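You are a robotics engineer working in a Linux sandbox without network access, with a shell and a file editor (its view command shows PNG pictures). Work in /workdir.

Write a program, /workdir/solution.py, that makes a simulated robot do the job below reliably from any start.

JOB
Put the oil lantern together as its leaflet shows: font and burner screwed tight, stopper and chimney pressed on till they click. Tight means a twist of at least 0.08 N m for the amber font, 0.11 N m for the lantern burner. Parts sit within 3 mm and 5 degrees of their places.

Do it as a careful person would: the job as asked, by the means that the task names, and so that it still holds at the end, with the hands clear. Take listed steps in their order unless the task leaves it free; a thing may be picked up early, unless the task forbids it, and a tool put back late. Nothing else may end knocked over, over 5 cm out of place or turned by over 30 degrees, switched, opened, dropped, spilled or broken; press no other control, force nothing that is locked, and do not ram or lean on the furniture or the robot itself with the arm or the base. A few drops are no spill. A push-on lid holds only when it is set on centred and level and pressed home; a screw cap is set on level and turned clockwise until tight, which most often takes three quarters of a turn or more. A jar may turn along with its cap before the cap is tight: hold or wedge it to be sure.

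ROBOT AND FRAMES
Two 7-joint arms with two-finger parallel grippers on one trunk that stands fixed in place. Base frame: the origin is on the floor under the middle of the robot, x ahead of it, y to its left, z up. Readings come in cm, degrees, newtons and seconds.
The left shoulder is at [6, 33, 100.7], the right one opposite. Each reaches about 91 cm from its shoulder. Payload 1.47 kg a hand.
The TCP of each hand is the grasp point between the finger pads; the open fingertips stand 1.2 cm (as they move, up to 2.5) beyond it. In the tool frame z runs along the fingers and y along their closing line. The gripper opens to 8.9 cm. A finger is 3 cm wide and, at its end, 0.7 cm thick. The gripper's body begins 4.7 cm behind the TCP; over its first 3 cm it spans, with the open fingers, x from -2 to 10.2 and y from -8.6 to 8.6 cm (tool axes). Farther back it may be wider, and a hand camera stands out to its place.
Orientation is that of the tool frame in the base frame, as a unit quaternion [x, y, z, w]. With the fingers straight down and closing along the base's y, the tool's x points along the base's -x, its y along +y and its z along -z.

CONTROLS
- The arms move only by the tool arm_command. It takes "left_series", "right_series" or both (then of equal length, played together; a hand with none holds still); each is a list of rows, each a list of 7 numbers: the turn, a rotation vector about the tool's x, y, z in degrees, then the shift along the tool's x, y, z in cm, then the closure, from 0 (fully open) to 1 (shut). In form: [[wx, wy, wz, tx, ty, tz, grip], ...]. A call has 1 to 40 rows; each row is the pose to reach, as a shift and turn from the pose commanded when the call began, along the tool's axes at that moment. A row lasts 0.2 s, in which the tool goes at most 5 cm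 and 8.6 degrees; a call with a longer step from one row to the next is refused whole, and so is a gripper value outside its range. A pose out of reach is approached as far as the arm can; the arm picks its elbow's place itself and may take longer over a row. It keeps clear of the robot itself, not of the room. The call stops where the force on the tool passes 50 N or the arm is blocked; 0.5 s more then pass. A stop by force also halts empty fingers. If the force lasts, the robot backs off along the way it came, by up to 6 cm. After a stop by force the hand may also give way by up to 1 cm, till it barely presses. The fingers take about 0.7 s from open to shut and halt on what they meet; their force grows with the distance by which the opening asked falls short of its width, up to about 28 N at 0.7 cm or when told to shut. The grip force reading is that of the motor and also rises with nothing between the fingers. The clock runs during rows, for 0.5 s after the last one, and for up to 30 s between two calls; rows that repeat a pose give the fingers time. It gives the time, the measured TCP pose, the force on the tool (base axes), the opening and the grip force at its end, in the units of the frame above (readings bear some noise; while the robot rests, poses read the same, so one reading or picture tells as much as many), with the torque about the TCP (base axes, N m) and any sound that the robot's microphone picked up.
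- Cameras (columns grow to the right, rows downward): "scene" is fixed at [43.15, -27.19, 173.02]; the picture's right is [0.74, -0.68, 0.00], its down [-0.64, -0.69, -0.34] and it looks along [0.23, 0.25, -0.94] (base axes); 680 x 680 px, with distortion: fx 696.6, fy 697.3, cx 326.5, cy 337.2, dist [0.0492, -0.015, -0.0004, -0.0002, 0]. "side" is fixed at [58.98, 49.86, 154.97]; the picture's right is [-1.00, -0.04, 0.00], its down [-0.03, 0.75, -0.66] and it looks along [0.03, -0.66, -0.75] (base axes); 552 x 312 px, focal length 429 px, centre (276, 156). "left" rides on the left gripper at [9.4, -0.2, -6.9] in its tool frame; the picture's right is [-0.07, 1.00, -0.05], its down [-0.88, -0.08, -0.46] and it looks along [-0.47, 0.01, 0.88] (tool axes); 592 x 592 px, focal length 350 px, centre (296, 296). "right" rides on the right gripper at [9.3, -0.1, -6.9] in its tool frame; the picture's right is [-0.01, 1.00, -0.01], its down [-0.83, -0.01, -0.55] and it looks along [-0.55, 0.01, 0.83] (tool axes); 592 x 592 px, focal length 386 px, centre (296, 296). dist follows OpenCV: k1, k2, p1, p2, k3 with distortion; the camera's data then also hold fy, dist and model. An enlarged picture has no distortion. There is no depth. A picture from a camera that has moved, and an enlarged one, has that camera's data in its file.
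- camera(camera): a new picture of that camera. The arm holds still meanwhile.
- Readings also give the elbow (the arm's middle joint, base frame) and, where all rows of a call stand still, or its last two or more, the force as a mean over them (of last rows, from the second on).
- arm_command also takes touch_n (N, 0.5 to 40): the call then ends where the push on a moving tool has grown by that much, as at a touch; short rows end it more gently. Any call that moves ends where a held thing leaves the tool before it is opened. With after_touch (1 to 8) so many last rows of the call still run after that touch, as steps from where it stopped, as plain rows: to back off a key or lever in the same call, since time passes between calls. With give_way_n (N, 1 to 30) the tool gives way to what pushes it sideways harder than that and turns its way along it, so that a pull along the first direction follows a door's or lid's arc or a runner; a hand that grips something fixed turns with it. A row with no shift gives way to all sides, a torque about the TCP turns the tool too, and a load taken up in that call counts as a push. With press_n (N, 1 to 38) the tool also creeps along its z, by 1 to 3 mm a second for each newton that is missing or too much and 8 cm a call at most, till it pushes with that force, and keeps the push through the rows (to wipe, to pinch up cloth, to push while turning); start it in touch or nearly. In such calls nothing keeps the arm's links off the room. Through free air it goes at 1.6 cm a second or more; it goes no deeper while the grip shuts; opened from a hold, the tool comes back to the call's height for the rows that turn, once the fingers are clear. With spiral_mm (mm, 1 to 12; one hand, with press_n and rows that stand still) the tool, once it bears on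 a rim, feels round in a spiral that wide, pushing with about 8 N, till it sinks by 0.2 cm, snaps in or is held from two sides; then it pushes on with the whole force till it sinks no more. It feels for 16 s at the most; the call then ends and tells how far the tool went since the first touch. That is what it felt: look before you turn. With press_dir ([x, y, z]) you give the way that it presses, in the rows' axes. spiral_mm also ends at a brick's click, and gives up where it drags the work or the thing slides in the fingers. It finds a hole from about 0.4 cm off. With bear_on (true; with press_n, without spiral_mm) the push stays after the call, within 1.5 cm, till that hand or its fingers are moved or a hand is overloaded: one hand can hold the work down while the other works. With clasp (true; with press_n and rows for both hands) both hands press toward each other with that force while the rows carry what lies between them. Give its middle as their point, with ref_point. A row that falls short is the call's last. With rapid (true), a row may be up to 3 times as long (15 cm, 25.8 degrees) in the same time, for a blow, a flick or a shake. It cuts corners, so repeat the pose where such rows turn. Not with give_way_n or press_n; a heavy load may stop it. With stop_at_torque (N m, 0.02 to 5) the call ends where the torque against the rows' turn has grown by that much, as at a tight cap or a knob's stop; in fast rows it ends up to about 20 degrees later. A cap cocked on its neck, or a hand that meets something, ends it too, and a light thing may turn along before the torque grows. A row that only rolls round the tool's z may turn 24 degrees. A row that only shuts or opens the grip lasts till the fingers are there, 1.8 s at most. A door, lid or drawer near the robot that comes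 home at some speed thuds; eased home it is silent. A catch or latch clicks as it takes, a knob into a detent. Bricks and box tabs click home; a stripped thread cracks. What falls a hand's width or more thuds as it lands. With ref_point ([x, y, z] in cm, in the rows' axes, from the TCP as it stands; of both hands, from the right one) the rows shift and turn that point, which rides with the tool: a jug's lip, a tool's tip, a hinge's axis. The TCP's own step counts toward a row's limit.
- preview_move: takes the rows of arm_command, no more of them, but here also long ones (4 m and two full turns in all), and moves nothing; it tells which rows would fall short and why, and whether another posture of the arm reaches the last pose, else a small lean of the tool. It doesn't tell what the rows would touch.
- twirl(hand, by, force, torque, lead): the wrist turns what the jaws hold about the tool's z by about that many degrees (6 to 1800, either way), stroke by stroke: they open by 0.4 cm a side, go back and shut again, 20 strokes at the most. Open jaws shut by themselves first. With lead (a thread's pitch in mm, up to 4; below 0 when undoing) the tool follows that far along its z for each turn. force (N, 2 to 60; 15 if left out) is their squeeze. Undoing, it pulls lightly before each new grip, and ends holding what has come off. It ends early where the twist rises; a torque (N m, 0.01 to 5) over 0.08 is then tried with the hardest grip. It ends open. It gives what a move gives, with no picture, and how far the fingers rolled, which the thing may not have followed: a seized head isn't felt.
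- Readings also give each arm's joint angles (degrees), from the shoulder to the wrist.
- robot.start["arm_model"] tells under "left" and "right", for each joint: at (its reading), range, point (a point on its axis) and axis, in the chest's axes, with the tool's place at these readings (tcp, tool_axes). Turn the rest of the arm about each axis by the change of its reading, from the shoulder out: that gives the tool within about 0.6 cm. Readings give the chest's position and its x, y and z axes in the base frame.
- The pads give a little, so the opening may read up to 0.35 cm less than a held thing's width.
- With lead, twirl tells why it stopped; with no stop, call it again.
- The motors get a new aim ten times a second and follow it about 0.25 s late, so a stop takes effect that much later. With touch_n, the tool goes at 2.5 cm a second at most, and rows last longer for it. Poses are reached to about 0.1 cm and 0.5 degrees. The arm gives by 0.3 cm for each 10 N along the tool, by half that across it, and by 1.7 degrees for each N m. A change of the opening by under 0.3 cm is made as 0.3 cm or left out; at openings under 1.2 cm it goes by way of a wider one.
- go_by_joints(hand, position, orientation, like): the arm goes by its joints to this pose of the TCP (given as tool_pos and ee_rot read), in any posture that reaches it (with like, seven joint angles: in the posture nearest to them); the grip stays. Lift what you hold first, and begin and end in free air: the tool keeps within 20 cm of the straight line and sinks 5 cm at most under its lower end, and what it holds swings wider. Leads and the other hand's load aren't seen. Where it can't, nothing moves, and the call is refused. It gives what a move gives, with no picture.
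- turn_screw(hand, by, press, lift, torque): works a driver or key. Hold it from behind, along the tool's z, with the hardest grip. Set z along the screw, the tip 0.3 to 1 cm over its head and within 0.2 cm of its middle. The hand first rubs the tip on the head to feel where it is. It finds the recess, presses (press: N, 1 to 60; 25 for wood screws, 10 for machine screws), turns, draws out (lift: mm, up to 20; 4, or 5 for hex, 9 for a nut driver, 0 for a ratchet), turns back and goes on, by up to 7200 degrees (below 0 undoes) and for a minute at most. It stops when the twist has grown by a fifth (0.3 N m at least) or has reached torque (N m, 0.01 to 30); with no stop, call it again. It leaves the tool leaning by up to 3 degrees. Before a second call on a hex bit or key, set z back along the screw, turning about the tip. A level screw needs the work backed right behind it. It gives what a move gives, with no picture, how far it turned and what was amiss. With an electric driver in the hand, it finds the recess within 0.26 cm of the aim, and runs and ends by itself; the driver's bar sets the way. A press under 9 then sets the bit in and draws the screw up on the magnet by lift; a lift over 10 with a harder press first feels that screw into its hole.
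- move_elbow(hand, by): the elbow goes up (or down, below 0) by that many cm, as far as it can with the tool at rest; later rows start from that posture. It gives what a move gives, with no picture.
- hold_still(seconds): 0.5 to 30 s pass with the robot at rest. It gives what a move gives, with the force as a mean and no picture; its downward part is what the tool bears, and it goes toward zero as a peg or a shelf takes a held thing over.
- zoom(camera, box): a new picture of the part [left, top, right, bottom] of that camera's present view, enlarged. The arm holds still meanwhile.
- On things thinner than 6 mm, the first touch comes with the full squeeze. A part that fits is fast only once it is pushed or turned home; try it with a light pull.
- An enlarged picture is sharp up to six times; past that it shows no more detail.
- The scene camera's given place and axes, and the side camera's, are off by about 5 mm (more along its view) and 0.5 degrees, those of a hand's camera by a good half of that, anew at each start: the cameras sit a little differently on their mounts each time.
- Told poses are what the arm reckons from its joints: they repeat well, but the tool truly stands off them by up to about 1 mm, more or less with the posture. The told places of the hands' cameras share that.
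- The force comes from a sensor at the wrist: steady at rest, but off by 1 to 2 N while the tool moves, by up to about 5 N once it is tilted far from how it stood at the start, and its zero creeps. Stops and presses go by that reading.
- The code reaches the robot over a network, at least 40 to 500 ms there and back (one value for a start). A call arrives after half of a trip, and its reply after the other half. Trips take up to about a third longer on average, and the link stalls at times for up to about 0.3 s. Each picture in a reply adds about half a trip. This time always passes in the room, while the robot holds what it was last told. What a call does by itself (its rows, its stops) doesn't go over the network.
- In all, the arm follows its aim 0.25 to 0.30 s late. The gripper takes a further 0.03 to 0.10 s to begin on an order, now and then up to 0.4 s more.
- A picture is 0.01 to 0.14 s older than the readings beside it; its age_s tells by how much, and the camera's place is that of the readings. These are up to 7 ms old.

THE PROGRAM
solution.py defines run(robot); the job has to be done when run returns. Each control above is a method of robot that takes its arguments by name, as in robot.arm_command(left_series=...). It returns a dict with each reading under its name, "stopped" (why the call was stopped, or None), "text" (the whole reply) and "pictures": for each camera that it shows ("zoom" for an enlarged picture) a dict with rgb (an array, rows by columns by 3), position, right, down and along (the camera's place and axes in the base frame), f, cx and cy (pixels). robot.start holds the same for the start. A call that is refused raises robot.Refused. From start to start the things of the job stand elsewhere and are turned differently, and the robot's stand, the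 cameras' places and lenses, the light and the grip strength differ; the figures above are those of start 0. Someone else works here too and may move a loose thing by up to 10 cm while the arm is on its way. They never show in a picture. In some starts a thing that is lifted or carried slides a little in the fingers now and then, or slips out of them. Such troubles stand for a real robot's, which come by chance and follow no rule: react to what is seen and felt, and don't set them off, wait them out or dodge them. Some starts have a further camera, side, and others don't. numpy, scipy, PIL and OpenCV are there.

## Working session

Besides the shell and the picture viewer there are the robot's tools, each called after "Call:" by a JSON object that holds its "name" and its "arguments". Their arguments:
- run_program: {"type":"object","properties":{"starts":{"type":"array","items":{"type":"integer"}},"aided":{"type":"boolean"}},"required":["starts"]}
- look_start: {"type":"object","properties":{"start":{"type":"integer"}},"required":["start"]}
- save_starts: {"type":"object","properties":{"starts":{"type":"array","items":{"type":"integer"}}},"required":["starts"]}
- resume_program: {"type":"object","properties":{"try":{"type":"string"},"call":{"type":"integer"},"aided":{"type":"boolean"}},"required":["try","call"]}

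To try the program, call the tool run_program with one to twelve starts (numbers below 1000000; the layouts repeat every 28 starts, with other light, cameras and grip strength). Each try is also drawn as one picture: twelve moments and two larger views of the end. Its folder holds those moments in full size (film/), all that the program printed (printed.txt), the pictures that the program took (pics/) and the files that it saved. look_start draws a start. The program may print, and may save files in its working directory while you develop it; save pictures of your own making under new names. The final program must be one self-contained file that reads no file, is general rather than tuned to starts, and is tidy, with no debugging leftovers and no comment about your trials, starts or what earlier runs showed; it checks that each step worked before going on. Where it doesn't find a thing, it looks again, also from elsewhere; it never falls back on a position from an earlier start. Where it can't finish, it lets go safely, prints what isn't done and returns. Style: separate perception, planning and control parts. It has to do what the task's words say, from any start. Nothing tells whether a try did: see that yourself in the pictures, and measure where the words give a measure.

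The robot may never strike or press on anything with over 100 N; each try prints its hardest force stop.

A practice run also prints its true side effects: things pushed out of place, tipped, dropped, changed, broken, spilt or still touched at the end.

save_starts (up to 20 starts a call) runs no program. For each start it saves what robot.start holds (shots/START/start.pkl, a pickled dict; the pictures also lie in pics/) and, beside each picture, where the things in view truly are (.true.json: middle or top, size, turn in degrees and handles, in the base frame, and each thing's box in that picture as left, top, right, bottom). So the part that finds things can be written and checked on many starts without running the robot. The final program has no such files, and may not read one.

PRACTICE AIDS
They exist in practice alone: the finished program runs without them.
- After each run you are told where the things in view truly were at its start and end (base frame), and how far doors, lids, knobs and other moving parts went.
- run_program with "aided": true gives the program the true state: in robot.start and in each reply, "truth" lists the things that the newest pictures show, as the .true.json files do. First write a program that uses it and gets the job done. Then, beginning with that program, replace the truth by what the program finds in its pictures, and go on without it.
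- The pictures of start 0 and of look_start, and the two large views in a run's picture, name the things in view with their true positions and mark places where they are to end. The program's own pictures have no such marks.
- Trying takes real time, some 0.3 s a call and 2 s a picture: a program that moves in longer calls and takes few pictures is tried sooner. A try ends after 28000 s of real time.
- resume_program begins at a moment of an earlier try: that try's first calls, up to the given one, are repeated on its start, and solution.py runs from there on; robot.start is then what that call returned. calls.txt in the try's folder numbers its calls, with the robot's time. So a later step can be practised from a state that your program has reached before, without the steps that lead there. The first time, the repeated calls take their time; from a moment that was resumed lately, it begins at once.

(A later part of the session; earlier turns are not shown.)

```bash
cd /workdir && cat src/a_head.py src/b_models.py
```

```text
"""Assembles the oil lantern in the order of its leaflet.

Lengths are in cm, angles in degrees, forces in N. The file has five parts: models of
the kit and the hand, perception, planning, control, and the job itself.
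"""
import copy
import functools
import itertools
from contextlib import suppress
from dataclasses import dataclass, field

import cv2
import numpy as np
from scipy import ndimage
from scipy.optimize import least_squares
from scipy.spatial import ConvexHull
from scipy.spatial.transform import Rotation

UP = np.array([0.0, 0.0, 1.0])


class Trouble(Exception):
    """A step could not be done."""


class Lost(Trouble):
    """A part is not where it should be."""


class Slipped(Trouble):
    """A part is no longer in the hand."""


    """A part is nowhere to be found."""


def unit(v):
    return v / np.linalg.norm(v, axis=-1, keepdims=True)


def heading(azimuth):
    a = np.radians(azimuth)
    return np.stack([np.cos(a), np.sin(a), np.zeros_like(a)], -1)


def azimuth_of(v):
    return float(np.degrees(np.arctan2(v[1], v[0])))


def wrap(angle, period=360.0):
    return (angle + period / 2) % period - period / 2


def rotation(vector):
    return Rotation.from_rotvec(vector, degrees=True).as_matrix()


def turn_of(R):
    return Rotation.from_matrix(R).as_rotvec(degrees=True)


def swing(a, b):
    """The smallest rotation that takes the unit vector a to b."""
    axis = np.cross(a, b)
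    size = np.linalg.norm(axis)
    if size < 1e-9:
        return np.eye(3) if a @ b > 0 else np.diag([1.0, -1.0, -1.0])
    return rotation(axis / size * np.degrees(np.arctan2(size, a @ b)))


def angle_between(a, b):
    return float(np.degrees(np.arccos(np.clip(a @ b, -1, 1))))


def flat(v):
    return np.linalg.norm(np.asarray(v)[..., :2], axis=-1)


@dataclass
class Pose:
    """A frame: its origin and, as columns, its axes."""
    p: np.ndarray
    R: np.ndarray = field(default_factory=lambda: np.eye(3))

    def __matmul__(self, other):
        return Pose(self.p + self.R @ other.p, self.R @ other.R)

    def inverse(self):
        return Pose(-self.R.T @ self.p, self.R.T)

    def out(self, points):
        return np.asarray(points, float) @ self.R.T + self.p

    def into(self, points):
        return (np.asarray(points, float) - self.p) @ self.R

    def shifted(self, by):
        return Pose(self.p + by, self.R)

    def turned(self, R, about):
        return Pose(about + R @ (self.p - about), R @ self.R)

    @property
    def axis(self):
        return self.R[:, 2]

    @property
    def lean(self):
        return angle_between(self.axis, UP)


def facing(pose, azimuth):
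    """The pose turned about its own axis till its x axis, once it stood upright, would point to that azimuth."""
    return Pose(pose.p, swing(UP, pose.axis) @ rotation(azimuth * UP))


# ----------------------------------------------------------------------------------------
# Models of the kit and the hand
# ----------------------------------------------------------------------------------------

class Shape:
    """A turned part, standing on its origin. All pairs are (radius, height).

    section is the outline of its solid, rims are its sharp circular edges, and walls are
    the stretches of its side whose silhouette shows clearly. flanks are further walls, with
    a rim at each end, that show once it has fallen over.
    """
    CELL = 0.02
    MARGIN = 1.5

    def __init__(self, scale, section, rims=(), walls=(), flanks=(), opaque=True, upright=True):
        self.section = np.array(section, float) * scale
        self.rims = np.array(rims, float) * scale
        self.walls = [np.array(wall, float) * scale for wall in walls]
        self.opaque = opaque
        self.radius, self.height = self.section.max(0)
        self.middle = self.height / 2 * UP
        self.extent = np.hypot(*(self.section - [0, self.height / 2]).T).max()
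        cells = np.array([self.height + 2 * self.MARGIN, self.radius + self.MARGIN]) / self.CELL
        solid = np.zeros(cells.astype(int), np.uint8)
        cv2.fillPoly(solid, [np.round((self.section + [0, self.MARGIN]) / self.CELL).astype(np.int32)], 1)
        self._core = cv2.distanceTransform(solid, cv2.DIST_L2, 5) > 2
        if upright:
            solid = np.maximum.accumulate(solid[::-1])[::-1]
            all_rims = sorted({*rims, *(flank[end] for flank in flanks for end in (0, -1))})
            self.fallen = Shape(scale, section, all_rims, [*walls, *flanks], opaque=opaque, upright=False)
        self._crown = np.maximum.accumulate(solid.sum(0)[::-1])[::-1] * self.CELL - self.MARGIN
        self._clearance = cv2.distanceTransform(1 - solid, cv2.DIST_L2, 5) * self.CELL

    def _cells(self, points):
        rows, columns = self._core.shape
        r = np.minimum(np.hypot(points[..., 0], points[..., 1]) / self.CELL + 0.5, columns - 1)
        z = np.clip((points[..., 2] + self.MARGIN) / self.CELL + 0.5, 0, rows - 1)
        return z.astype(int), r.astype(int)

    def contains(self, points):
        return self._core[self._cells(points)]

    def clearance(self, points):
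        """Distance of points from the part and, if it stands, the space under it; capped near MARGIN."""
        return self._clearance[self._cells(points)]

    def crown(self, radii):
        """The part's greatest height at these radii or beyond."""
        return np.interp(radii / self.CELL, range(len(self._crown)), self._crown)

    def skin(self):
        return np.vstack([r * heading(np.arange(0.0, 360, 15)) + z * UP for r, z in self.section])

    def edges(self, eye):
        """Points and tangents on the rims, and on the silhouette as seen from eye."""
        points, tangents = [], []
        for r, z in self.rims:
            angles = np.linspace(0, 360, int(50 + 25 * r), endpoint=False)
            points.append(r * heading(angles) + z * UP)
            tangents.append(heading(angles + 90))
        for wall in self.walls:
            for (r0, z0), (r1, z1) in zip(wall, wall[1:]):
                grazing = (r0 + (eye[2] - z0) * (r1 - r0) / (z1 - z0)) / max(flat(eye), 1e-6)
                if abs(grazing) > 0.9:
                    continue
                for side in (-1, 1):
                    out = heading(azimuth_of(eye) + side * np.degrees(np.arccos(grazing)))
                    low, high = r0 * out + z0 * UP, r1 * out + z1 * UP
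                    shares = np.linspace(0.1, 0.9, int(6 + 5 * (z1 - z0)))[:, None]
                    points.append(low + shares * (high - low))
                    tangents.append(np.tile(unit(high - low), (len(shares), 1)))
        return np.vstack(points), np.vstack(tangents)


GLASS = [(1.96, 0), (1.96, 1.45), (2.47, 3.3), (2.55, 4.0), (2.43, 4.75), (1.76, 7.45), (1.62, 8.7), (1.585, 12.97)]
INNER_GLASS = [(radius - 0.208, height) for radius, height in GLASS]
KIT = {
    "foot": dict(
        section=[(0, 0), (4.91, 0), (4.91, 0.39), (4.72, 0.76), (2.2, 1.7), (1.15, 2.5), (1.15, 2.95), (1.74, 3.35),
                 (1.74, 3.83), (0.49, 3.83), (0.49, 4.4), (0.39, 4.59), (0, 4.59)],
        rims=[(4.91, 0.39), (4.72, 0.76), (1.74, 3.83), (0.39, 4.59)]),
    "font": dict(
        section=[(0, 0), (1.9, 0), (1.9, 0.9), (3.6, 1.9), (4.35, 3.5), (3.8, 4.6), (2.4, 5.1), (1.64, 5.32),
                 (1.64, 6.73), (1.21, 6.73), (1.21, 7.07), (1.07, 7.07), (1.0, 6.98), (1.0, 5.97), (0, 5.97)],
        rims=[(1.64, 6.73), (1.07, 7.07), (1.0, 6.98), (1.64, 5.32)], walls=[[(1.64, 5.32), (1.64, 6.73)]],
        flanks=[[(1.9, 0), (1.9, 0.9)]]),
    "filler": dict(
        section=[(0.423, 0), (0.7, 0), (0.7, 1.0), (0.517, 1.0), (0.423, 0.9)],
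        rims=[(0.7, 1.0), (0.517, 1.0), (0.423, 0.9)]),
    "stopper": dict(
        section=[(0, 0), (0.29, 0), (0.385, 0.1), (0.385, 0.54), (0.69, 0.54), (0.69, 1.45), (0.58, 1.555),
                 (0, 1.555)],
        rims=[(0.69, 0.54), (0.69, 1.45), (0.58, 1.555)], walls=[[(0.7, 0.54), (0.7, 1.45)]],
        flanks=[[(0.385, 0.1), (0.385, 0.54)]]),
    "ring": dict(
        section=[(4.7, 2.6), (5.56, 2.6), (5.56, 3.73), (5.465, 3.73), (5.37, 3.62), (5.37, 2.85), (4.7, 2.85)],
        rims=[(5.565, 3.73), (5.465, 3.73), (5.37, 3.62), (5.37, 2.85), (4.7, 2.85), (5.56, 2.6), (1.92, 0.355),
              (1.28, 0.355)]),
    "hub": dict(section=[(1.28, 0), (1.92, 0), (1.92, 0.355), (1.28, 0.355)]),
    "burner": dict(
        section=[(0, 0), (0.95, 0), (0.95, 0.75), (1.6, 0.75), (1.6, 1.1), (2.1, 2.48), (2.355, 2.48),
                 (2.355, 3.75), (2.205, 3.75), (2.06, 3.6), (2.06, 2.78), (0.56, 2.78), (0.56, 5.29), (0.43, 5.29),
                 (0.35, 5.21), (0.35, 4.0), (0, 4.0)],
        rims=[(2.355, 3.75), (2.205, 3.75), (2.06, 3.6), (0.56, 5.29), (0.43, 5.29), (0.35, 5.21), (2.355, 2.48),
              (2.06, 2.78)],
        flanks=[[(2.355, 2.48), (2.355, 3.75)], [(0.56, 2.78), (0.56, 5.29)], [(0.95, 0), (0.95, 0.75)],
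                [(1.6, 0.75), (1.6, 1.1), (2.1, 2.48)]]),
    "knob": dict(section=[(0, 1.0), (2.3, 1.0), (2.3, 2.2), (0, 2.2)], opaque=False),
    "wick": dict(
        section=[(0.646, 0), (0.917, 0), (0.917, 2.3), (0.646, 2.3)],
        rims=[(0.917, 0), (0.917, 2.3), (0.646, 2.3)], walls=[[(0.917, 0), (0.917, 2.3)]]),
    "spreader": dict(
        section=[(0, 0), (0.31, 0), (0.31, 1.12), (0.625, 1.12), (0.625, 2.25), (0.82, 2.35), (0.82, 2.48), (0, 2.48)],
        rims=[(0.82, 2.48), (0.625, 1.12)], walls=[[(0.625, 1.12), (0.625, 2.25)]],
        flanks=[[(0.22, 0), (0.31, 0.09), (0.31, 1.12)], [(0.82, 2.35), (0.82, 2.48)]]),
    "chimney": dict(
        section=[*GLASS, *INNER_GLASS[::-1]], rims=[GLASS[-1], INNER_GLASS[-1]], flanks=[GLASS, INNER_GLASS],
        opaque=False),
    "shade": dict(
        section=[(4.9, 0), (5.2, 0), (5.2, 1.1), (5.9, 2.4), (5.2, 4.2), (4.2, 5.5), (2.9, 6.5), (2.65, 7.0),
                 (2.65, 8.39), (2.366, 8.39), (2.366, 6.8), (4.9, 4.1), (5.5, 2.4), (4.9, 1.1)],
        rims=[(2.65, 8.39), (2.366, 8.39)]),
}
HOLDER_TOP = 1.09
FILLER_ON_FONT = np.array([3.047, 0.0, 4.74])


@dataclass(frozen=True)
class Part:
    """How a part is held and where it goes."""
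    width: float            # between the pads
    tips: tuple             # heights on it down to which the fingers may go, the best first
    room: float = 0.8       # by how much each finger opens beyond that
    across: tuple = (0.0,)  # where across the pads it may lie
    aside: float = 0.0      # how far from its axis it is held
    rest: float = 0.0       # how far over the table the holder keeps it
    host: str = ""          # what it goes on
    seat: float = 0.0       # its height on the host when it is home
    entry: float = 0.0      # how far above that it first meets the host
    short: float = 0.0      # how far above that it stops when merely set on
    torque: float = 0.0     # the twist in N m to screw it to
    clicks: bool = False
    waists: tuple = ()      # heights on it at which it may be held when it has fallen over
    lying: float = 90.0     # how it leans when it lies on its side
    steady: float = 0.0     # the lean from which it safely rocks upright


PARTS = {
    "foot": Part(3.48, (2.7,)),
    "font": Part(3.28, (5.5, 5.95), host="foot", seat=3.83, entry=0.76, short=0.47, torque=0.16,
                 waists=(6.3,), lying=52, steady=10),
    "stopper": Part(1.38, (0.78,), 0.55, (-0.6, 0.6), rest=0.555, host="filler", seat=0.46, entry=0.54, short=0.2,
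                    clicks=True, waists=(1.2, 0.8), steady=10),
    "ring": Part(1.08, (2.2,), 0.65, aside=5.01, host="font", seat=6.73, entry=0.34),
    "burner": Part(4.71, (2.75,), 0.55, rest=0.42, host="font", seat=6.33, entry=0.75, short=0.33, torque=0.2,
                   waists=(3.25,), lying=65, steady=8),
    "wick": Part(1.83, (1.25, 1.6), 0.45, (0.0, -0.7, 0.7), rest=HOLDER_TOP, host="burner", seat=2.78, entry=2.51,
                 waists=(1.7, 0.6), steady=25),
    "spreader": Part(1.64, (1.4, 1.9), 0.45, (0.0, -0.7, 0.7), rest=0.41, host="burner", seat=4.17, entry=1.12,
                     waists=(2.4,), lying=81),
    "chimney": Part(3.2, (10.6,), host="burner", seat=2.78, entry=0.97, short=0.1, clicks=True,
                    waists=(10.0, 12.0), lying=97, steady=4),
    "shade": Part(5.3, (7.0,), host="ring", seat=2.85, entry=0.88),
}

FULL_OPENING = 8.87


def fingertip(width):
    """How far the fingertips stand beyond the TCP at an opening."""
    return np.sqrt(5.5 ** 2 - (width / 2 - 0.889) ** 2) - 3.004


def finger_boxes(width):
    """Opposite corners of boxes round the pads, their backs and the knuckles, in the tool frame."""
    y, z = width / 2, fingertip(width)
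    one = [((-1.5, y, z - 4.0), (1.5, y + 0.72, z)),
           ((-0.85, y, z - 4.0), (0.85, y + 1.4, z - 0.6)),
           ((-1.5, y - 0.1, z - 5.2), (1.5, y + 2.3, z - 3.8)),
           ((-1.5, y - 0.1, -9.5), (1.5, y + 4.4, z - 5.2))]
    return [np.sort(np.array(box) * [1, side, 1], axis=0) for box in one for side in (-1, 1)]


def fingers_hide(eye, points, width):
    hidden = np.zeros(len(points), bool)
    for low, high in finger_boxes(width):
        a, b = (low - 0.03 - eye) / (points - eye + 1e-9), (high + 0.03 - eye) / (points - eye + 1e-9)
        enter, leave = np.minimum(a, b).max(1), np.maximum(a, b).min(1)
        hidden |= (enter < leave) & (enter < 1)
    return hidden


def hand_cloud(width):
    """Points on the outside of the fingers, the gripper's body, the camera and the wrist, in the tool frame."""
    bulk = [((-2.5, -4.5, -9.0), (2.5, 4.5, -4.7)), ((-2.5, -5.5, -16.0), (2.5, 5.5, -7.0)),
            ((2.5, -1.8, -11.0), (8.0, 1.8, -5.5)), ((6.0, -3.2, -12.0), (13.0, 3.2, -4.2))]
    hoops = [(4.6, z) for z in np.arange(-7.5, -21, -1.5)] + [(7.6, -20.0), (11.0, -21.3), (12.3, -24.7)]
    clouds = [radius * heading(np.arange(0, 360, 90 / radius)) + z * UP for radius, z in hoops]
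    for boxes, spacing in ((finger_boxes(width), 0.75), (np.array(bulk), 1.5)):
        for low, high in boxes:
            ticks = [np.linspace(a, b, int(np.ceil((b - a) / spacing)) + 1) for a, b in zip(low, high)]
            points = np.stack(np.meshgrid(*ticks), -1).reshape(-1, 3)
            clouds.append(points[((points == low) | (points == high)).any(1)])
    return np.vstack(clouds)


def joint_axes(chest, model, angles):
    """A point on the axis of each joint, and its direction."""
    link, axes = chest, []
    for angle, at, point, axis in zip(angles, model["at"], np.array(model["point"]), np.array(model["axis"])):
        axes.append((link.out(point), link.R @ axis))
        link = link @ Pose(np.zeros(3)).turned(rotation((angle - at) * axis), point)
    return np.array(axes)


def misreading(axes, offsets):
    """What takes the hand from its told pose to its true one, if the joints read wrong by small offsets."""
    turns = axes[:, 1] * offsets[:, None]
    return Pose(np.cross(axes[:, 0], np.radians(turns)).sum(0), rotation(turns.sum(0)))


class Bench:
    """What is known of the table: its height, the kit's scale and the pose of each part.

    The font's x axis points to its filler, the ring's to the middle of a gap between spokes.
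    """

    def __init__(self, scale, ring):
        self.scale, self.level = scale, ring.p[2]
        self.shapes = {name: Shape(scale, **sizes) for name, sizes in KIT.items()}
        self.poses = {"ring": ring}
        self.lantern = ["foot"]
        self.holder = None
        self.border = None

    def pose(self, name):
        if name == "filler":
            return self.poses["font"] @ Pose(FILLER_ON_FONT * self.scale)
        return self.poses[name]

    def shape(self, name):
        return self.shapes[name].fallen if self.has_fallen(name) else self.shapes[name]

    def has_fallen(self, name):
        return self.pose(name).lean > 25

    def supposing(self, name, pose):
        """The bench as it would be with a part in that pose."""
        bench = copy.copy(self)
        bench.poses = {**self.poses, name: pose}
        return bench

    def off_holder(self, places):
        """How far places lie from the holder, which may be anywhere till it is found."""
        if self.holder is None:
            return np.zeros(np.shape(places)[:-1])
        return flat(np.maximum(abs(self.holder.into(places)) - np.array([9.1, 2.7, 0]) * self.scale, 0))

    def floor(self, places, margin=0.3):
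        """The height of the table or the holder under places."""
        return self.level + HOLDER_TOP * self.scale * (self.off_holder(places) < margin)

    def inside(self, places):
        """How far places lie within the area that is sure to be table top."""
        return -(places[..., :2] @ self.border[:, :2].T + self.border[:, 2]).max(-1)

    def ground(self, name, place):
        """The height of a part if it stands at place."""
        if name in self.lantern and name in self.poses:
            return self.poses[name].p[2]
        return self.level + PARTS[name].rest * self.scale * (self.off_holder(place) < 0.3)

    def levels(self, name):
        """The heights at which a part may stand: off the holder and on it."""
        return {self.ground(name, place) for place in (np.zeros(3), (self.holder or Pose(UP)).p)}

    def skyline(self, points, margin):
        """The height that each point needs to clear all things by margin."""
        heights = self.floor(points, margin) + np.where(self.off_holder(points) < margin, margin, min(margin, 1.0))
        for shape, pose in self.bodies():
            radii = flat(points - pose.out(shape.middle)) - margin
            near = radii < (shape.radius if pose.lean < 5 else shape.extent)
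            tops = pose.p[2] + shape.crown(radii[near]) if pose.lean < 5 else pose.out(shape.skin())[:, 2].max()
            heights[near] = np.maximum(heights[near], tops + margin)
        return heights

    def topmost(self, *names):
        return [name for name in self.lantern if name in names][-1]

    def handle(self):
        """The part by which the lantern is carried."""
        return self.topmost("foot", "font", "burner")

    def things(self):
        """The part by which the lantern shows from above, and the loose parts."""
        return [self.topmost("foot", "font", "ring", "shade"), *(name for name in PARTS if name not in self.lantern)]

    def seat(self, name):
        return self.pose(PARTS[name].host).p + PARTS[name].seat * self.scale * UP

    def along_with(self, name):
        return self.lantern if name in self.lantern else [name]

    def bodies(self, without=()):
        """Pairs of shape and pose. The burner's knob may stand out to either side."""
        names = [name for name in self.poses if name not in without]
        bodies = [(self.shape(name), self.pose(name)) for name in names + ["filler"] * ("font" in names)]
        if "ring" in names:
            bodies.append((self.shapes["hub"], self.poses["ring"]))
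        if "burner" in names and "burner" not in self.lantern and self.holder is not None:
            aside = (self.poses["burner"] if self.has_fallen("burner") else self.holder).R[:, 1]
            bodies += [(self.shapes["knob"], self.poses["burner"].shifted(side * aside)) for side in (-1, 1)]
        return bodies

    def skin(self, name):
        """Points on the outside of a part, in its own frame."""
        return np.vstack([self.shapes[piece].skin() for piece in ([name, "hub"] if name == "ring" else [name])])

    def may_lie(self, name, pose):
        """Whether a part in that pose would rest on something without being sunk into it."""
        skin, others = pose.out(self.skin(name)), self.bodies(without=[name])
        gap = np.min([skin[:, 2] - self.floor(skin), *(shape.clearance(at.into(skin)) for shape, at in others)])
        sunk = any(shape.contains(at.into(skin + 0.3 * UP)).mean() > 0.25 for shape, at in others)
        return name in self.lantern or (gap < 0.4 and skin[:, 2].min() > self.level - 0.4 and not sunk)

    def is_set_on(self, name, pose):
        off = pose.p - self.seat(name)
        return flat(off) < 0.4 and off[2] < 0.8 * PARTS[name].entry * self.scale and pose.lean < 6

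    def note(self, name, pose):
        """Takes a new measure of a part; the rest of the lantern goes along with a part of it."""
        if name == "filler" or (name in self.lantern and name in self.poses):
            shift = (pose.p - self.pose(name).p) * [1, 1, 0]
            self.poses.update({part: self.poses[part].shifted(shift) for part in self.lantern})
            pose = facing(Pose(self.pose(name).p), azimuth_of(pose.R[:, 0]))
        if name != "filler":
            self.poses[name] = pose

    def note_set_on(self, name, pose):
        self.poses[name] = facing(Pose(pose.p), azimuth_of(pose.R[:, 0]))
        self.lantern.append(name)

    def note_layout(self):
        """Notes the holder, and the area between the parts, which is sure to be table top."""
        first, last = self.poses["stopper"].p, self.poses["spreader"].p
        self.holder = Pose((first + last) / 2, rotation(azimuth_of(last - first) * UP))
        self.border = ConvexHull(np.vstack([pose.out(shape.skin()) for shape, pose in self.bodies()])[:, :2]).equations
```

```bash
cd /workdir && cat src/f_plan.py
```

```text
# ----------------------------------------------------------------------------------------
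# Planning
# ----------------------------------------------------------------------------------------

# Before these parts the lantern is moved if need be: how far from the shoulder it should
# stand at most, and the gaps wished between it and loose parts.
SITES = {"font": (66, {"chimney": 3}),
         **dict.fromkeys(["wick", "spreader"], (61, {"wick": 7, "spreader": 7, "chimney": 5, "shade": 4}))}
ALL_ROUND = range(0, 360, 10)


def hand_axes(azimuth, tilt):
    """Fingers down with the camera toward azimuth, the fingers leaning that way by tilt."""
    return rotation(azimuth * UP) @ rotation([0, -tilt, 0]) @ np.diag([1.0, -1.0, -1.0])


def grips(name, scale):
    """Ways to hold an upright part: a cost and the part's pose in the tool frame, the cheapest first."""
    part, ways = PARTS[name], []
    sides = (-1, 1) if part.aside else (0,)
    for tilt, tips, across, side in itertools.product(range(0, 56, 5), part.tips, part.across, sides):
        if part.aside:
            x, higher = 0.0, -np.sin(np.radians(tilt))
        else:
            x = min(across, -tilt / 30) if across <= 0 else across
            x = max(x, -0.8)
            higher = (1.35 + x) * np.sin(np.radians(tilt))
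        if abs(higher) < 0.46:
            axes = hand_axes(0, tilt)
            edge = [x, side * part.aside * scale, fingertip(part.width * scale)]
            cost = tilt + 12 * part.tips.index(tips) + 4 * part.across.index(across)
            ways.append((cost, Pose((tips * scale + higher) * UP - axes @ edge, axes).inverse()))
    return sorted(ways, key=lambda way: way[0])


def odd_grips(name, scale):
    """Ways to hold a part that has fallen over, out to the corners of the pads."""
    part = PARTS[name]
    contacts = ((0, 0.0, 0.6), (8, -0.8, 0.5), (8, 0.8, 0.5), (20, -1.0, 0.25), (20, 1.0, 0.25))
    for waist, tilt, (cost, x, depth) in itertools.product(part.waists, range(-180, 180, 5), contacts):
        axes, contact = hand_axes(0, tilt), [x, 0, fingertip(part.width * scale) - depth]
        yield cost, Pose(waist * scale * UP - axes @ contact, axes).inverse()


def resting(shape, lean):
    """A part's pose when it touches the level of the origin with that lean, its middle right above."""
    R = rotation([0, lean, 0])
    return Pose(np.array([-R[0] @ shape.middle, 0, -(shape.skin() @ R[2]).min()]), R)


def set_upright(tool, grip, place):
    """The tool pose nearest to tool in its turn that stands the held part upright on place."""
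    R = swing((tool @ grip).axis, UP) @ tool.R
    return Pose(place - R @ grip.p, R)


def lookouts(level, near):
    """Places spread over the table, those nearest to near first."""
    places = [np.array([x, y, level]) for x in (54, 74) for y in range(-40, 41, 20)]
    return sorted(places, key=lambda place: flat(place - near))


def taut(values):
    """The lowest arch that lies over all the values."""
    arch = np.array(values, float)
    for i, j in itertools.combinations(range(len(arch)), 2):
        arch[i:j + 1] = np.maximum(arch[i:j + 1], np.linspace(values[i], values[j], j - i + 1))
    return arch


@dataclass
class Transfer:
    """The tool poses that bring a part to its goal, and how far it can then be turned clockwise."""
    cost: float
    goal: Pose
    pick: Pose
    place: Pose
    sweep: float


class Planner:
    """Plans the poses and paths of one arm."""
    WRIST_BEHIND = 24.68
    WRIST_ASIDE = 7.6
    STRETCHED = 64.85
    FOLDED = 15.0
    MOST_ROLL = 145

    def __init__(self, shoulder):
        self.shoulder = shoulder

    def outward(self, point):
        return azimuth_of(point - self.shoulder)

    def roll(self, tool):
        """How far the camera is turned from pointing away from the shoulder."""
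        return wrap(azimuth_of(tool.R[:, 1]) + 90 - self.outward(tool.p))

    def slack(self, tool):
        """How much farther the arm could stretch or fold."""
        x, y, z = tool.into(self.shoulder)
        span = np.hypot(np.hypot(x, y) - self.WRIST_ASIDE, z + self.WRIST_BEHIND)
        return min(self.STRETCHED - span, span - self.FOLDED)

    def rest(self):
        side = np.sign(self.shoulder[1])
        return Pose(self.shoulder + [22, 9 * side, 7.5], hand_axes(10 * side, 0))

    def leaned(self, tool, angle):
        return tool.turned(rotation(angle * heading(self.outward(tool.p) - 90)), tool.p)

    def _lift_and_lean(self, bench, tool, cloud, margin):
        """How far to raise a pose till the cloud is over all things, and to lean it to stay in reach."""
        for lean in range(0, 31, 2):
            pose = self.leaned(tool, lean)
            points = pose.out(cloud)
            lift = max(0.0, (bench.skyline(points, margin) - points[:, 2]).max())
            if self.slack(pose.shifted(lift * UP)) > 0.5:
                break
        return lift, lean

    def above(self, bench, tool, cloud, margin=1.5):
        lift, lean = self._lift_and_lean(bench, tool, cloud, margin)
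        return self.leaned(tool, lean).shifted(lift * UP)

    def aloft(self, bench, tool, cloud):
        """The pose raised till it clears any loose part, wherever that may stand by now."""
        return self.above(bench, tool.shifted(max(0.0, bench.level + 19 - tool.p[2]) * UP), cloud)

    def line(self, start, roll, end):
        """Poses from start to end; the wrist, now at roll, turns the way that its range allows."""
        turn = self.outward(end.p) + self.roll(end) - self.outward(start.p) - roll
        rest = turn_of(rotation(-turn * UP) @ end.R @ start.R.T)
        count = int(max(np.linalg.norm(end.p - start.p) / 1.0, abs(turn) / 6, np.linalg.norm(rest) / 4)) + 2
        return [Pose(start.p + k * (end.p - start.p), rotation(k * turn * UP) @ rotation(k * rest) @ start.R)
                for k in np.linspace(0, 1, count)]

    def route(self, bench, start, roll, end, cloud, margin, low):
        """A path from start to end over what is in the way; a low one keeps near the table where it can."""
        line = self.line(start, roll, end)
        if low:
            bottom = min(start.p[2], end.p[2])
            line[1:-1] = [pose.shifted((bottom - pose.p[2]) * UP) for pose in line[1:-1]]
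        lifts, leans = np.transpose([self._lift_and_lean(bench, pose, cloud, margin) for pose in line])
        heights, steps = lifts + [pose.p[2] for pose in line], np.arange(len(line))
        if low:
            heights = (heights - 2.5 * (abs(steps - steps[:, None]) - 1).clip(0)).max(1)
        return [self.leaned(Pose(np.r_[pose.p[:2], height], pose.R), lean)
                for pose, height, lean in zip(line, heights if low else taut(heights), taut(leans))] + [end]

    def awkwardness(self, bench, tool, cloud, bodies, lift):
        """The cost of working at a pose that is come to from lift above; infinite if it can't be done."""
        ahead, aside, up = tool.axis @ rotation(self.outward(tool.p) * UP)
        tilt, bank = np.degrees([np.arctan2(ahead, -up), np.arcsin(min(abs(aside), 1))])
        if not -30 < tilt < 66 or bank > 36:
            return np.inf
        slack, roll = min(self.slack(tool), self.slack(tool.shifted(lift * UP))), abs(self.roll(tool))
        if slack < 0.4 or roll > self.MOST_ROLL:
            return np.inf
        points = tool.out(cloud)
        if (points[:, 2] < bench.floor(points) + np.maximum(0.06, -0.04 * cloud[:, 2])).any():
            return np.inf
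        gap = min((shape.clearance(pose.into(points)).min() for shape, pose in bodies), default=1.0)
        if gap < 0.1:
            return np.inf
        return 0.06 * roll + 0.3 * max(0.0, bank - 12) + 5 * max(0.0, 2.0 - slack) + 100 * max(0.0, 0.4 - gap)

    def best_turn(self, bench, pose, turns, grip, cloud, bodies, lift, sweep=0):
        """Cost, tool pose and free clockwise sweep for the best of the turns, which are 10 degrees apart."""
        tools = [pose @ Pose(np.zeros(3), rotation(turn * UP)) @ grip.inverse() for turn in turns]
        costs = np.array([self.awkwardness(bench, tool, cloud, bodies, lift) for tool in tools])
        options = [(np.take(costs, range(k - steps, k + 1), mode="wrap").max() + 0.25 * (sweep - 10 * steps),
                    tool, 10 * steps) for k, tool in enumerate(tools) for steps in range(sweep // 10 + 1)]
        return min(options, key=lambda option: option[0])

    def transfer(self, bench, name, goal, turns=ALL_ROUND, lift=1.0, sweep=0):
        """The best way to bring a part to goal, turned by one of turns."""
        part = PARTS[name]
        cloud = hand_cloud(part.width * bench.scale + 2 * part.room)
        here = bench.bodies()
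        there = bench.bodies(without=bench.along_with(name))
        between_spokes = [a + b for a in (0, 120, 240) for b in (0, -10, 10, -20, 20)]
        best = None
        for cost, grip in grips(name, bench.scale):
            if best is not None and cost >= best.cost:
                break
            taking, pick, _ = self.best_turn(bench, bench.poses[name], between_spokes if part.aside else ALL_ROUND,
                                              grip, cloud, here, 2.5)
            if best is None or cost + taking < best.cost:
                grip = pick.inverse() @ bench.poses[name]
                setting, place, free = self.best_turn(bench, goal, turns, grip, cloud, there, lift, sweep)
                if best is None or cost + taking + setting < best.cost:
                    best = Transfer(cost + taking + setting, goal, pick, place, free)
        if np.isinf(best.cost):
            raise Trouble(f"there is no way to take the {name} and set it down")
        return best

    def fitting(self, bench, name):
        """The transfer of a part to its seat on the lantern."""
        part = PARTS[name]
        goal = facing(Pose(bench.seat(name)), azimuth_of(bench.pose(part.host).R[:, 0]))
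        turns = [a + b for a in (0, 120, 240) for b in (0, -15, 15, -30, 30)] if part.aside else ALL_ROUND
        top = max(bench.poses[other].p[2] + bench.shapes[other].height for other in bench.lantern)
        return self.transfer(bench, name, goal, turns, top + 2 - goal.p[2], 160 if part.torque else 0)

    def moving(self, bench, before):
        """The transfer of the lantern that makes room for fitting the next part."""
        name = bench.handle()
        top = bench.poses[name]
        if before == "stopper":
            return self.transfer(bench, name, facing(top, self.outward(top.p)), range(-40, 41, 10))
        return self.transfer(bench, name, top.shifted(self.way_to_site(bench, *SITES[before])))

    def must_move(self, bench, before):
        """Whether the lantern has to be moved, or turned with its filler away from the arm, for the next part."""
        if before == "stopper":
            font = bench.poses["font"]
            return abs(wrap(azimuth_of(font.R[:, 0]) - self.outward(font.p))) > 80
        return before in SITES and self.way_to_site(bench, *SITES[before]).any()

    def straight_down(self, bench, name, point, width, across=0.0):
        """The best upright pose with the fingertips round or on a point of a part."""
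        grip = Pose(np.array([across, 0, fingertip(width)]), hand_axes(0, 0).T)
        cost, tool, _ = self.best_turn(bench, Pose(point), ALL_ROUND, grip, hand_cloud(width),
                                        bench.bodies(without=[name]), 1.0)
        if np.isinf(cost):
            raise Trouble(f"the hand can't stand upright over the {name}")
        return tool

    def viewpoint(self, bench, name, tool, cloud, camera_at, load):
        """A pose near tool from which the hand's camera sees a part past the load (shape and grip)."""
        shape, target = bench.shapes[name], bench.pose(name)
        others = [body for body in bench.bodies() if body[0] is not shape]
        ahead = heading(azimuth_of(tool.R[:, 0]))
        poses = [self.above(bench, tool.shifted(-back * ahead), cloud) for back in range(13)]
        counts = np.array([len(camera_at(pose).visible_edges(shape, target, [(load[0], pose @ load[1]), *others])[0])
                           * (self.slack(pose) > 0.3) for pose in poses])
        return poses[np.argmax(counts >= 0.88 * counts.max())]

    def looking_at(self, point, distance, tilt=12, bank=0, roll=0, aside=(2.5, 0)):
        """A pose with the point that far before the hand, as near to these angles as the arm reaches."""
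        tools = []
        for lean in sorted(range(-10, 56), key=lambda lean: abs(lean - tilt)):
            axes = hand_axes(self.outward(point), lean) @ rotation([bank, 0, 0]) @ rotation(roll * UP)
            tools.append(Pose(point - axes @ [*aside, distance], axes))
        return max(tools, key=lambda tool: min(self.slack(tool), 1.5))

    def vantages(self, bench, name, point, cloud, camera_at):
        """The two poses from which the hand's camera sees most of a part that has its middle at a point."""
        shape, others = bench.shapes[name], bench.bodies(without=bench.along_with(name))
        poses = [self.aloft(bench, self.looking_at(point, 16, tilt, bank), cloud)
                 for tilt in (12, 40) for bank in (25, -25, 0)]

        def hidden(pose):
            return round(4 * (~camera_at(pose).unhidden(point + shape.skin() - shape.middle, others)).mean())
        return sorted((pose for pose in poses if self.slack(pose) > 0.5), key=hidden)[:2]

    def calibration_poses(self, point):
        views = [(19, 12, 0, 0, (0, 10)), (19, 12, 0, 0, (0, -10)), (23, 15, 28), (23, 15, -28), (25, 42),
                 (20, -8), (20, 12, 0, -110), (30, 12), (20, 12, 0, 110), (18, 12)]
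        return [self.looking_at(point, *view) for view in views]

    def way_to_site(self, bench, farthest, wishes):
        """The shift to the best place for the lantern: near enough, with the wished gaps to the loose parts."""
        now, radius = bench.poses["foot"].p, max(bench.shapes[name].radius for name in bench.lantern)
        ticks = np.arange(-30, 30.1, 0.25)
        places = now + np.stack(np.meshgrid(ticks, ticks, 0.0), -1).reshape(-1, 3)
        gaps = [(bench.off_holder(places) - bench.shapes["foot"].radius, 1.0)]
        gaps += [(flat(places - pose.p) - bench.shapes[name].radius - radius, wishes.get(name, 1.5))
                 for name, pose in bench.poses.items() if name not in bench.lantern]
        cost = 0.02 * flat(places - now) + 0.3 * (flat(places - now) > 0) + 10 * np.maximum(3.5 - bench.inside(places), 0)
        cost += 0.5 * np.maximum(flat(places - self.shoulder) - farthest, 0) ** 2
        for gap, wish in gaps:
            cost += 2 * np.maximum(1 - gap / wish, 0) ** 2 + 100 * np.maximum(0.6 - gap, 0)
        return places[cost.argmin()] - now


class Righting:
    """Plans the next move that gets a fallen part back on its feet."""

    def __init__(self, planner, bench, name):
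        self.planner, self.bench, self.name = planner, bench, name
        self.part, self.shape = PARTS[name], bench.shapes[name]
        self.cloud = hand_cloud(self.part.width * bench.scale + 2 * self.part.room)
        self.others = bench.bodies(without=[name])
        self.spots = list(self.free_spots())

    def free_spots(self):
        """Places on the table that have room for the part, the best first."""
        bench, ticks = self.bench, np.arange(-50.0, 51)
        now = np.r_[bench.poses[self.name].out(self.shape.middle)[:2], bench.level]
        places = now + np.stack(np.meshgrid(ticks, ticks, 0.0), -1).reshape(-1, 3)
        gaps = [flat(places - pose.p) - shape.radius for shape, pose in self.others]
        room = np.min([*gaps, bench.off_holder(places), bench.inside(places) + 1], axis=0) - self.shape.radius
        too_far = np.maximum(flat(places - self.planner.shoulder) - 64, 0)
        merit = np.where(room > 0.8, np.minimum(room, 4) - 0.05 * flat(places - now) - 0.3 * too_far, -np.inf)
        while np.isfinite(merit.max()):
            spot = places[merit.argmax()]
            merit[flat(places - spot) < 3] = -np.inf
            yield spot

    def picks(self, lying, turns):
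        """Cost, grip and tool pose of each way to take the part if it lies so."""
        bodies = self.bench.supposing(self.name, lying).bodies()
        ways = [(cost, grip, *self.planner.best_turn(self.bench, lying, turns, grip, self.cloud, bodies, 2.5))
                for cost, grip in odd_grips(self.name, self.bench.scale)]
        return [(cost + taking, grip, tool) for cost, grip, taking, tool, _ in ways if np.isfinite(taking)]

    def transfers(self, picks, spot, lean, turns, cost=0.0):
        """The transfers that set the part down on a spot with that lean."""
        pose = resting(self.shape, lean)
        for taking, grip, pick in picks:
            cloud = np.vstack([self.cloud, grip.out(self.shape.skin() + 0.4 * pose.R[2])])
            setting, place, _ = self.planner.best_turn(self.bench, Pose(spot), turns, grip @ pose.inverse(), cloud,
                                                       self.others, 2.5)
            if np.isfinite(setting):
                yield Transfer(cost + taking + setting, place @ grip, pick, place, 0)

    def standing(self, picks):
        for spot in self.spots[:8]:
            found = [transfer for k in (-1, -0.5, 0, 0.5, 1)
                     for transfer in self.transfers(picks, spot, k * self.part.steady, ALL_ROUND[::2], 12 * abs(k))]
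            if found:
                return found
        return []

    def laying(self, picks, spot, azimuth):
        """The transfers that lay the part with its top to that azimuth; from its head it is just tipped over."""
        lean = max(self.part.lying, (self.part.lying + self.bench.poses[self.name].lean) / 2 - 15)
        return [*self.transfers(picks, spot, lean, [azimuth]), *self.transfers(picks, spot, -lean, [azimuth + 180])]

    def options(self):
        """Transfers that stand the part up; else that lay it where this can be done, or at least in the open."""
        picks = self.picks(self.bench.poses[self.name], range(0, 360, 5))
        yield self.standing(picks)
        for aside, spot in itertools.product((0, -15, 15, -30, 30), self.spots):
            azimuth = self.planner.outward(spot) + 180 + aside
            found = self.laying(picks, spot, azimuth)
            laid = Pose(spot, rotation(azimuth * UP)) @ resting(self.shape, self.part.lying)
            if found and self.standing(self.picks(laid, [180])):
                yield found
        for aside, spot in itertools.product((0, -80, 80, 180), self.spots[:8]):
            yield self.laying(picks, spot, self.planner.outward(spot) + 180 + aside)

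    def plan(self):
        for found in filter(None, self.options()):
            return min(found, key=lambda transfer: transfer.cost)
        raise Trouble(f"there is no way to stand the {self.name} up")
```

```bash
cd /workdir && cat src/g_control.py; cat dev.py; cat e_inj.py
```

```text
# ----------------------------------------------------------------------------------------
# Control
# ----------------------------------------------------------------------------------------

class Arm:
    """Moves one arm and reads its senses."""
    GIVE = np.array([0.025, 0.025, 0.065])

    def __init__(self, robot, side):
        self.robot, self.side = robot, side
        self.reply = robot.start
        self.model = robot.start["arm_model"][side]
        self.chest = Pose(np.array(robot.start["chest position"]), np.transpose(robot.start["chest axes"]))
        self.offsets = np.zeros(7)
        self.shoulder = self.axes[0, 0]
        self.roll_sign = -np.sign(self.axes[-1, 1] @ self.tool.axis)
        self.closure = 0.0
        self.holding = 0.0
        self.clicked = False
        self.zero = self.force

    def _reading(self, name):
        return np.array(self.reply[f"{self.side}_{name}"], float)

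    @property
    def axes(self):
        return joint_axes(self.chest, self.model, self._reading("joint angles"))

    @property
    def error(self):
        return misreading(self.axes, self.offsets)

    @property
    def tool(self):
        return self.error @ Pose(self._reading("tool_pos"), Rotation.from_quat(self._reading("ee_rot")).as_matrix())

    @property
    def width(self):
        return float(self._reading("gripper_width"))

    @property
    def force(self):
        return self._reading("mean force" if f"{self.side}_mean force" in self.reply else "ft_force")

    @property
    def push(self):
        """The force on the tool since it was last tared."""
        return self.force - self.zero

    @property
    def twist(self):
        return float(self._reading("moment")[2])

    @property
    def wrist(self):
        return self.roll_sign * self._reading("joint angles")[-1]

    @property
    def elbow_swing(self):
        return abs(self._reading("joint angles")[2])

    def _call(self, control, **arguments):
        try:
            self.reply = getattr(self.robot, control)(**arguments)
        except self.robot.Refused as refusal:
            raise Trouble(f"the robot refused a move: {refusal}") from refusal
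        heard = str(self.reply.get("heard") or "")
        self.clicked |= "snap" in heard or "click" in heard
        if self.holding and (self.width < 0.7 * self.holding or "left the tool" in str(self.reply["stopped"])):
            self.holding = 0.0
            raise Slipped("a part slipped out of the fingers")
        return self.reply["stopped"]

    def _play(self, poses, base, **options):
        rows = [[*turn_of(base.R.T @ pose.R), *base.into(pose.p), self.closure] for pose in poses]
        return self._call("arm_command", **{f"{self.side}_series": np.array(rows).tolist()}, **options)

    def follow(self, path, stride=3.5, **options):
        """Goes through the poses at up to stride a row, and tells why it stopped early, if it did."""
        path = [self.tool, *path]
        legs = [(a, b.p - a.p, turn_of(b.R @ a.R.T)) for a, b in zip(path, path[1:])]
        marks = np.cumsum([0.0] + [max(np.linalg.norm(shift) / stride, np.linalg.norm(turn) / 7.5, 1e-6)
                                   for _, shift, turn in legs])
        steps = np.ones(int(np.ceil(marks[-1])))
        if not options and marks[-1] > 0.3:
            steps = np.r_[0.3, 0.6, steps, 0.6, 0.3]
        rows = []
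        for at in np.interp(np.cumsum(steps) / steps.sum() * marks[-1], marks, range(len(marks))):
            leg = min(int(at), len(legs) - 1)
            start, shift, turn = legs[leg]
            rows.append(Pose(start.p + (at - leg) * shift, rotation((at - leg) * turn) @ start.R))
        rows = [path[0], *rows, path[-1], path[-1]]
        for first in range(1, len(rows), 40):
            stopped = self._play(rows[first:first + 40], rows[first - 1], **options)
            if stopped:
                return stopped
        return None

    def go(self, path, stride=3.5):
        stopped = self.follow(path, stride)
        if stopped:
            self.wait()
            raise Trouble(f"the arm was stopped: {stopped}")
        if np.linalg.norm(self.tool.p - path[-1].p) > 1.5 or np.linalg.norm(turn_of(self.tool.R.T @ path[-1].R)) > 12:
            raise Trouble("the arm fell short of its aim")

    def settle(self, pose):
        """Takes out what the sticking joints leave of the sideways error."""
        for _ in range(4):
            error = self.tool.p - pose.p
            if flat(error) < 0.04:
                break
            self.go([pose.shifted([0.15, 0.15, 0.3]), pose.shifted(0.03 * unit(error))], 0.5)

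    def shift(self, by, stride=1.5):
        self.go([self.tool.shifted(by)], stride)

    def wait(self):
        self._call("hold_still", seconds=0.5)

    def tare(self):
        self.zero = self.force

    def lower(self, distance, stride, touch=3.0):
        """Goes straight down, and tells whether it touched something."""
        stopped = self.follow([self.tool.shifted(-distance * UP)], stride, touch_n=touch)
        if stopped:
            self.wait()
        return bool(stopped)

    def press(self, force, travel):
        """Pushes down ever harder, yielding sideways, up to that force, that travel or a click."""
        clicked, bottom = self.clicked, self.tool.p[2] - travel
        for _ in range(4 + int(force / 2.5)):
            push = self.push
            if self.clicked != clicked or self.tool.p[2] < bottom or (push[2] > force - 1 and flat(push) < 2):
                break
            self.shift(self.GIVE * [*push[:2], -np.clip(force - push[2], -5, 5)])

    def unload(self, force=0.0):
        """Backs off till the tool bears no more than that force."""
        for _ in range(8):
            push = self.push - force * UP
            if push[2] < 1.0 and flat(push) < 1.2:
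                break
            self.shift(self.GIVE * [*push[:2], np.clip(0.8 * push[2], 0, 12)])

    def _bearing_down(self, force):
        return dict(press_n=force, press_dir=(-UP @ self.tool.R).tolist())

    def feel_in(self):
        self._play([self.tool] * 3, self.tool, spiral_mm=4, **self._bearing_down(6))

    def turn(self, about, angle, step, force, **options):
        """Turns clockwise about an upright axis while bearing down; tells why it stopped early."""
        axis, count = -UP @ self.tool.R, int(np.ceil(angle / step))
        rows = [[*(axis * angle * k / count), 0, 0, 0, self.closure] for k in range(1, count + 1)]
        pivot = self.tool.into([*about[:2], self.tool.p[2]])
        return self._call("arm_command", **{f"{self.side}_series": np.array(rows).tolist()}, ref_point=pivot.tolist(),
                          **self._bearing_down(force), **options)

    def tighten(self, torque, force, most=70):
        """Turns clockwise by steps while bearing down, and tells whether the twist came to torque."""
        slack, turned = self.twist, 0.0
        self.press(force, 0.3)
        while self.twist - slack < torque and turned < most:
            step = 1.0 + turned / 8
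            self.go([self.tool.turned(rotation(-step * UP), self.tool.p)])
            turned += step
        return self.twist - slack >= torque

    def twirl(self, angle, torque):
        self.holding = 0.0
        stopped = self._call("twirl", hand=self.side, by=angle, force=15, torque=torque, lead=1.4)
        self.closure = 1 - self.width / FULL_OPENING
        return stopped

    def open(self, width):
        self.holding, self.closure = 0.0, float(np.clip(1 - width / FULL_OPENING, 0, 1))
        for _ in range(3):
            if abs(self.width - width) < 0.2:
                break
            self._play([self.tool], self.tool)

    def grip(self, width):
        """Shuts the fingers, and tells whether they hold something of that width."""
        self.closure = 1.0
        self._play([self.tool] * 3, self.tool)
        self.holding = self.width if abs(self.width - width) < 0.4 else 0.0
        return bool(self.holding)

    def swing_to(self, pose):
        """Goes by the joints, into a posture with the elbow up."""
        self._call("go_by_joints", hand=self.side, position=pose.p.tolist(),
                   orientation=Rotation.from_matrix(pose.R).as_quat().tolist(), like=[0, -30, 0, 130, 0, 60, 0])


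# ---- development log (not part of the final program)
import pickle as _pk, traceback as _tb, time as _time, zlib as _z
_S = dict(n=0, fits=[], job=None, T={})
def _log(*a):
    with np.printoptions(precision=2, suppress=True, linewidth=200):
        open('log.txt', 'a').write(' '.join(('%.2f' % x) if isinstance(x, (float, np.floating)) else str(x) for x in a) + '\n')
class _Robot:
    def __init__(s, r): s.r = r; s.start = r.start; s.Refused = r.Refused
    def __getattr__(s, k):
        def f(**a):
            _S['n'] += 1
            d = getattr(s.r, k)(**a)
            for t in d.get('truth') or []:
                o = _S['T'].get(t['name']); _S['T'][t['name']] = t
                if o is None or np.abs(np.subtract(o['centre'], t['centre'])).max() > .15 or abs(o['tilt'] - t['tilt']) > 1:
                    if 'peg l' not in t['name']: _log('      TRUE', t['name'], t['centre'], 'tilt', t['tilt'], 'z', t['foot_top_z'])
            return d
        return f
_oc = Arm._call
def _call(s, c, **a):
    try: return _oc(s, c, **a)
    finally:
        r = s.reply; rows = a.get(s.side + '_series')
        ex = [l for l in r['text'].split('\n') if not l.startswith(('left_', 'right_', 'chest', 't:', 'right joints', 'left joints'))]
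        who = [f.name for f in _tb.extract_stack()[:-1] if f.name not in ('w', '_play', 'follow', 'go', 'run', '_run', 'fit', '<module>')][-2:]
        _log('    #%d' % _S['n'], r['t'], '/'.join(who), len(rows) if rows else '', s.tool.p, 'F', s.push.round(1), 'M', s.twist, 'w', s.width, 'q', ' '.join('%d' % x for x in s._reading('joint angles')), ' '.join(ex)[:200])
Arm._call = _call
def _wrap(cls, k, show=None):
    o = getattr(cls, k)
    def w(s, *a, **kw):
        if cls is Job: _S['job'] = s; _log('>', k, *[x for x in a if isinstance(x, str)], *[x[-1] for x in a if isinstance(x, list)], *[x.p for x in a if isinstance(x, Pose)])
        try: r = o(s, *a, **kw)
        except Exception as e:
            if not hasattr(e, 'logged'): e.logged = 1; _log('!!', k, type(e).__name__, e, '' if isinstance(e, Trouble) else _tb.format_exc())
            raise
        if show: show(s, r, *a)
        return r
    setattr(cls, k, w)
for _k in 'get_bearings survey face take move_lantern set_on screw press_home check fit reach_down recover put_back stand_up use search'.split():
    if hasattr(Job, _k): _wrap(Job, _k)
_wrap(Arm, 'tighten', lambda s, r, *a: _log('  TIGHT', r, s.twist))
_wrap(Eye, 'locate')
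_og = Eye.glance
def _gl(s, b):
    o = dict(b.poses); n = _S['n']; _og(s, b)
    for k in o:
        if flat(o[k].p - b.poses[k].p) > 0: _log('!! GLANCE', k, o[k].p, b.poses[k].p)
Eye.glance = _gl
_wrap(Job, 'insert', lambda s, r, n, home, *a: _log('  INSERT', n, r, 'left', s.arm.tool.p - home.p - PARTS[n].short * s.bench.scale * UP, 'F', s.arm.push))
_wrap(Job, 'calibrate', lambda s, r, *a: _log('  CAL', s.arm.side, '%.4f' % r.scale, r.poses['ring'].p, s.eye.correction.p, turn_of(s.eye.correction.R)))
_wrap(Planner, 'transfer', lambda s, r, b, n, *a: _log('  plan', n, 'cost', r.cost, 'tilt %d' % round(180 - r.pick.lean), 'roll %d %d' % (s.roll(r.pick), s.roll(r.place)), 'slack', s.slack(r.pick), s.slack(r.place), 'sweep', r.sweep))
_wrap(Eye, 'held', lambda s, r, b, n, g: _log('  HELD', n, r.p - g.p, turn_of(r.R @ g.R.T)))
def _ang(P, t):
    a, s, u = t.axis @ rotation(P.outward(t.p) * UP); return '%d/%d/%d' % (np.degrees(np.arctan2(a, -u)), np.degrees(np.arcsin(s)), P.roll(t))
_wrap(Righting, 'plan', lambda s, r: _log('  RIGHT', s.name, 'cost', r.cost, _ang(s.planner, r.pick), _ang(s.planner, r.place), 'goal', r.goal.p, 'lean', r.goal.lean, 'grip', (r.place.inverse() @ r.goal).p))
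_oa = any_pose
def any_pose(views, shape, near, others):
    pose, share = _oa(views, shape, near, others)
    _log('  ANY%d fit[%d]' % (len(views), len(_S['fits'])), _nm(shape), 'share', share, pose.out(shape.middle), 'near', near, 'lean', pose.lean, 'az', azimuth_of(pose.axis))
    for v in views: _keep(v, shape, [Pose(near)], 0, 0, 0, others, pose, share, 'any')
    return pose, share
_nm = lambda sh: min(KIT, key=lambda n: abs(np.log(np.max(KIT[n]['section'], 0) / [sh.radius, sh.height])).sum() + abs(len(KIT[n]['section']) - len(sh.section)))
def _keep(view, shape, guesses, span, rise, lean, others, pose, share, by):
    P = lambda p: (p.p.copy(), p.R)
    _S['fits'].append(dict(crc=_z.crc32(view.rgb.tobytes()), cam=P(view.pose), f=view.f, c=view.centre, hand=view.hand and (P(view.hand[0]), view.hand[1]), name=_nm(shape), fallen=not hasattr(shape, 'fallen'), scale=shape.radius / np.max(KIT[_nm(shape)]['section'], 0)[0], by=by,
        guesses=[P(g) for g in guesses], span=span, rise=rise, lean=lean, others=[(_nm(s), P(p)) for s, p in others], pose=P(pose), share=share))
_of = fit_pose
def fit_pose(view, shape, guesses, span, rise=0.07, lean=0.01, others=(), **kw):
    pose, share = _of(view, shape, guesses, span, rise, lean, others, **kw)
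    g = guesses[len(guesses) // 2]
    _log('  fit[%d]' % len(_S['fits']), _tb.extract_stack()[-2].name, _nm(shape), 'share', share, pose.p, 'd', pose.p - g.p, 'lean', pose.lean)
    _keep(view, shape, guesses, span, rise, lean, others, pose, share, _tb.extract_stack()[-2].name)
    return pose, share
_os = solve_mount
def solve_mount(x):
    r = _os(x)
    if r: _log('  residuals', np.array([np.linalg.norm((misreading(a, r[1]) @ t @ r[0] @ Pose(s.p * r[2], s.R)).p - r[3]) for a, t, s in x]), 'dq', r[1])
    else: _log('!! solve_mount disagrees')
    return r
_run = run
def run(robot):
    t = _time.process_time()
    try: _run(_Robot(robot))
    except Exception: _log('!! CRASH', _tb.format_exc())
    _log('END done', [n for n in list(PARTS)[1:] if n not in _S['job'].to_do], 'cpu', _time.process_time() - t)
    _pk.dump(_S['fits'], open('fits.pkl', 'wb'))


# ---- development: lets parts go on the way, to practise the recovery
_ot = Job.travel
def _travel(job, *poses, **kw):
    st = [f.name for f in _tb.extract_stack() if f.name != 'w']; n = job.to_do and job.to_do[0]; arm = job.arm
    if 'rng' not in _S: _S['rng'] = np.random.default_rng(int(arm.chest.p[2] * 1000) + int(abs(arm.robot.start['right_tool_pos'][0]) * 100) + SEED); _S['inj'] = dict(INJ)
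    rng = _S['rng']
    if st[-2] != 'set_on' or rng.uniform() > _S['inj'].pop(n, 0): return _ot(job, *poses, **kw)
    path = job.planner.route(job.bench, arm.tool, job.roll(), poses[0], job.cloud(), 1.4, True); f = rng.uniform(*SPAN)
    L = np.cumsum([0] + [np.linalg.norm(p.p - q.p) for p, q in zip(path, path[1:])]); k = max(2, int(np.searchsorted(L, f * L[-1] - 1e-6)) + 1)
    arm.go(path[:k], 2.2); w = arm.width; arm.holding = 0; arm.closure = max(0, 1 - (w + 1.0) / FULL_OPENING)
    t0 = arm.tool; d = path[min(k + 4, len(path) - 1)].p - t0.p; d *= min(1, 6 / (np.linalg.norm(d) + 1e-6))
    arm._play([t0.shifted(d * j / 3) for j in (1, 2, 3)], t0); _log('!! INJECT', n, f); raise Slipped('injected')
Job.travel = _travel
```

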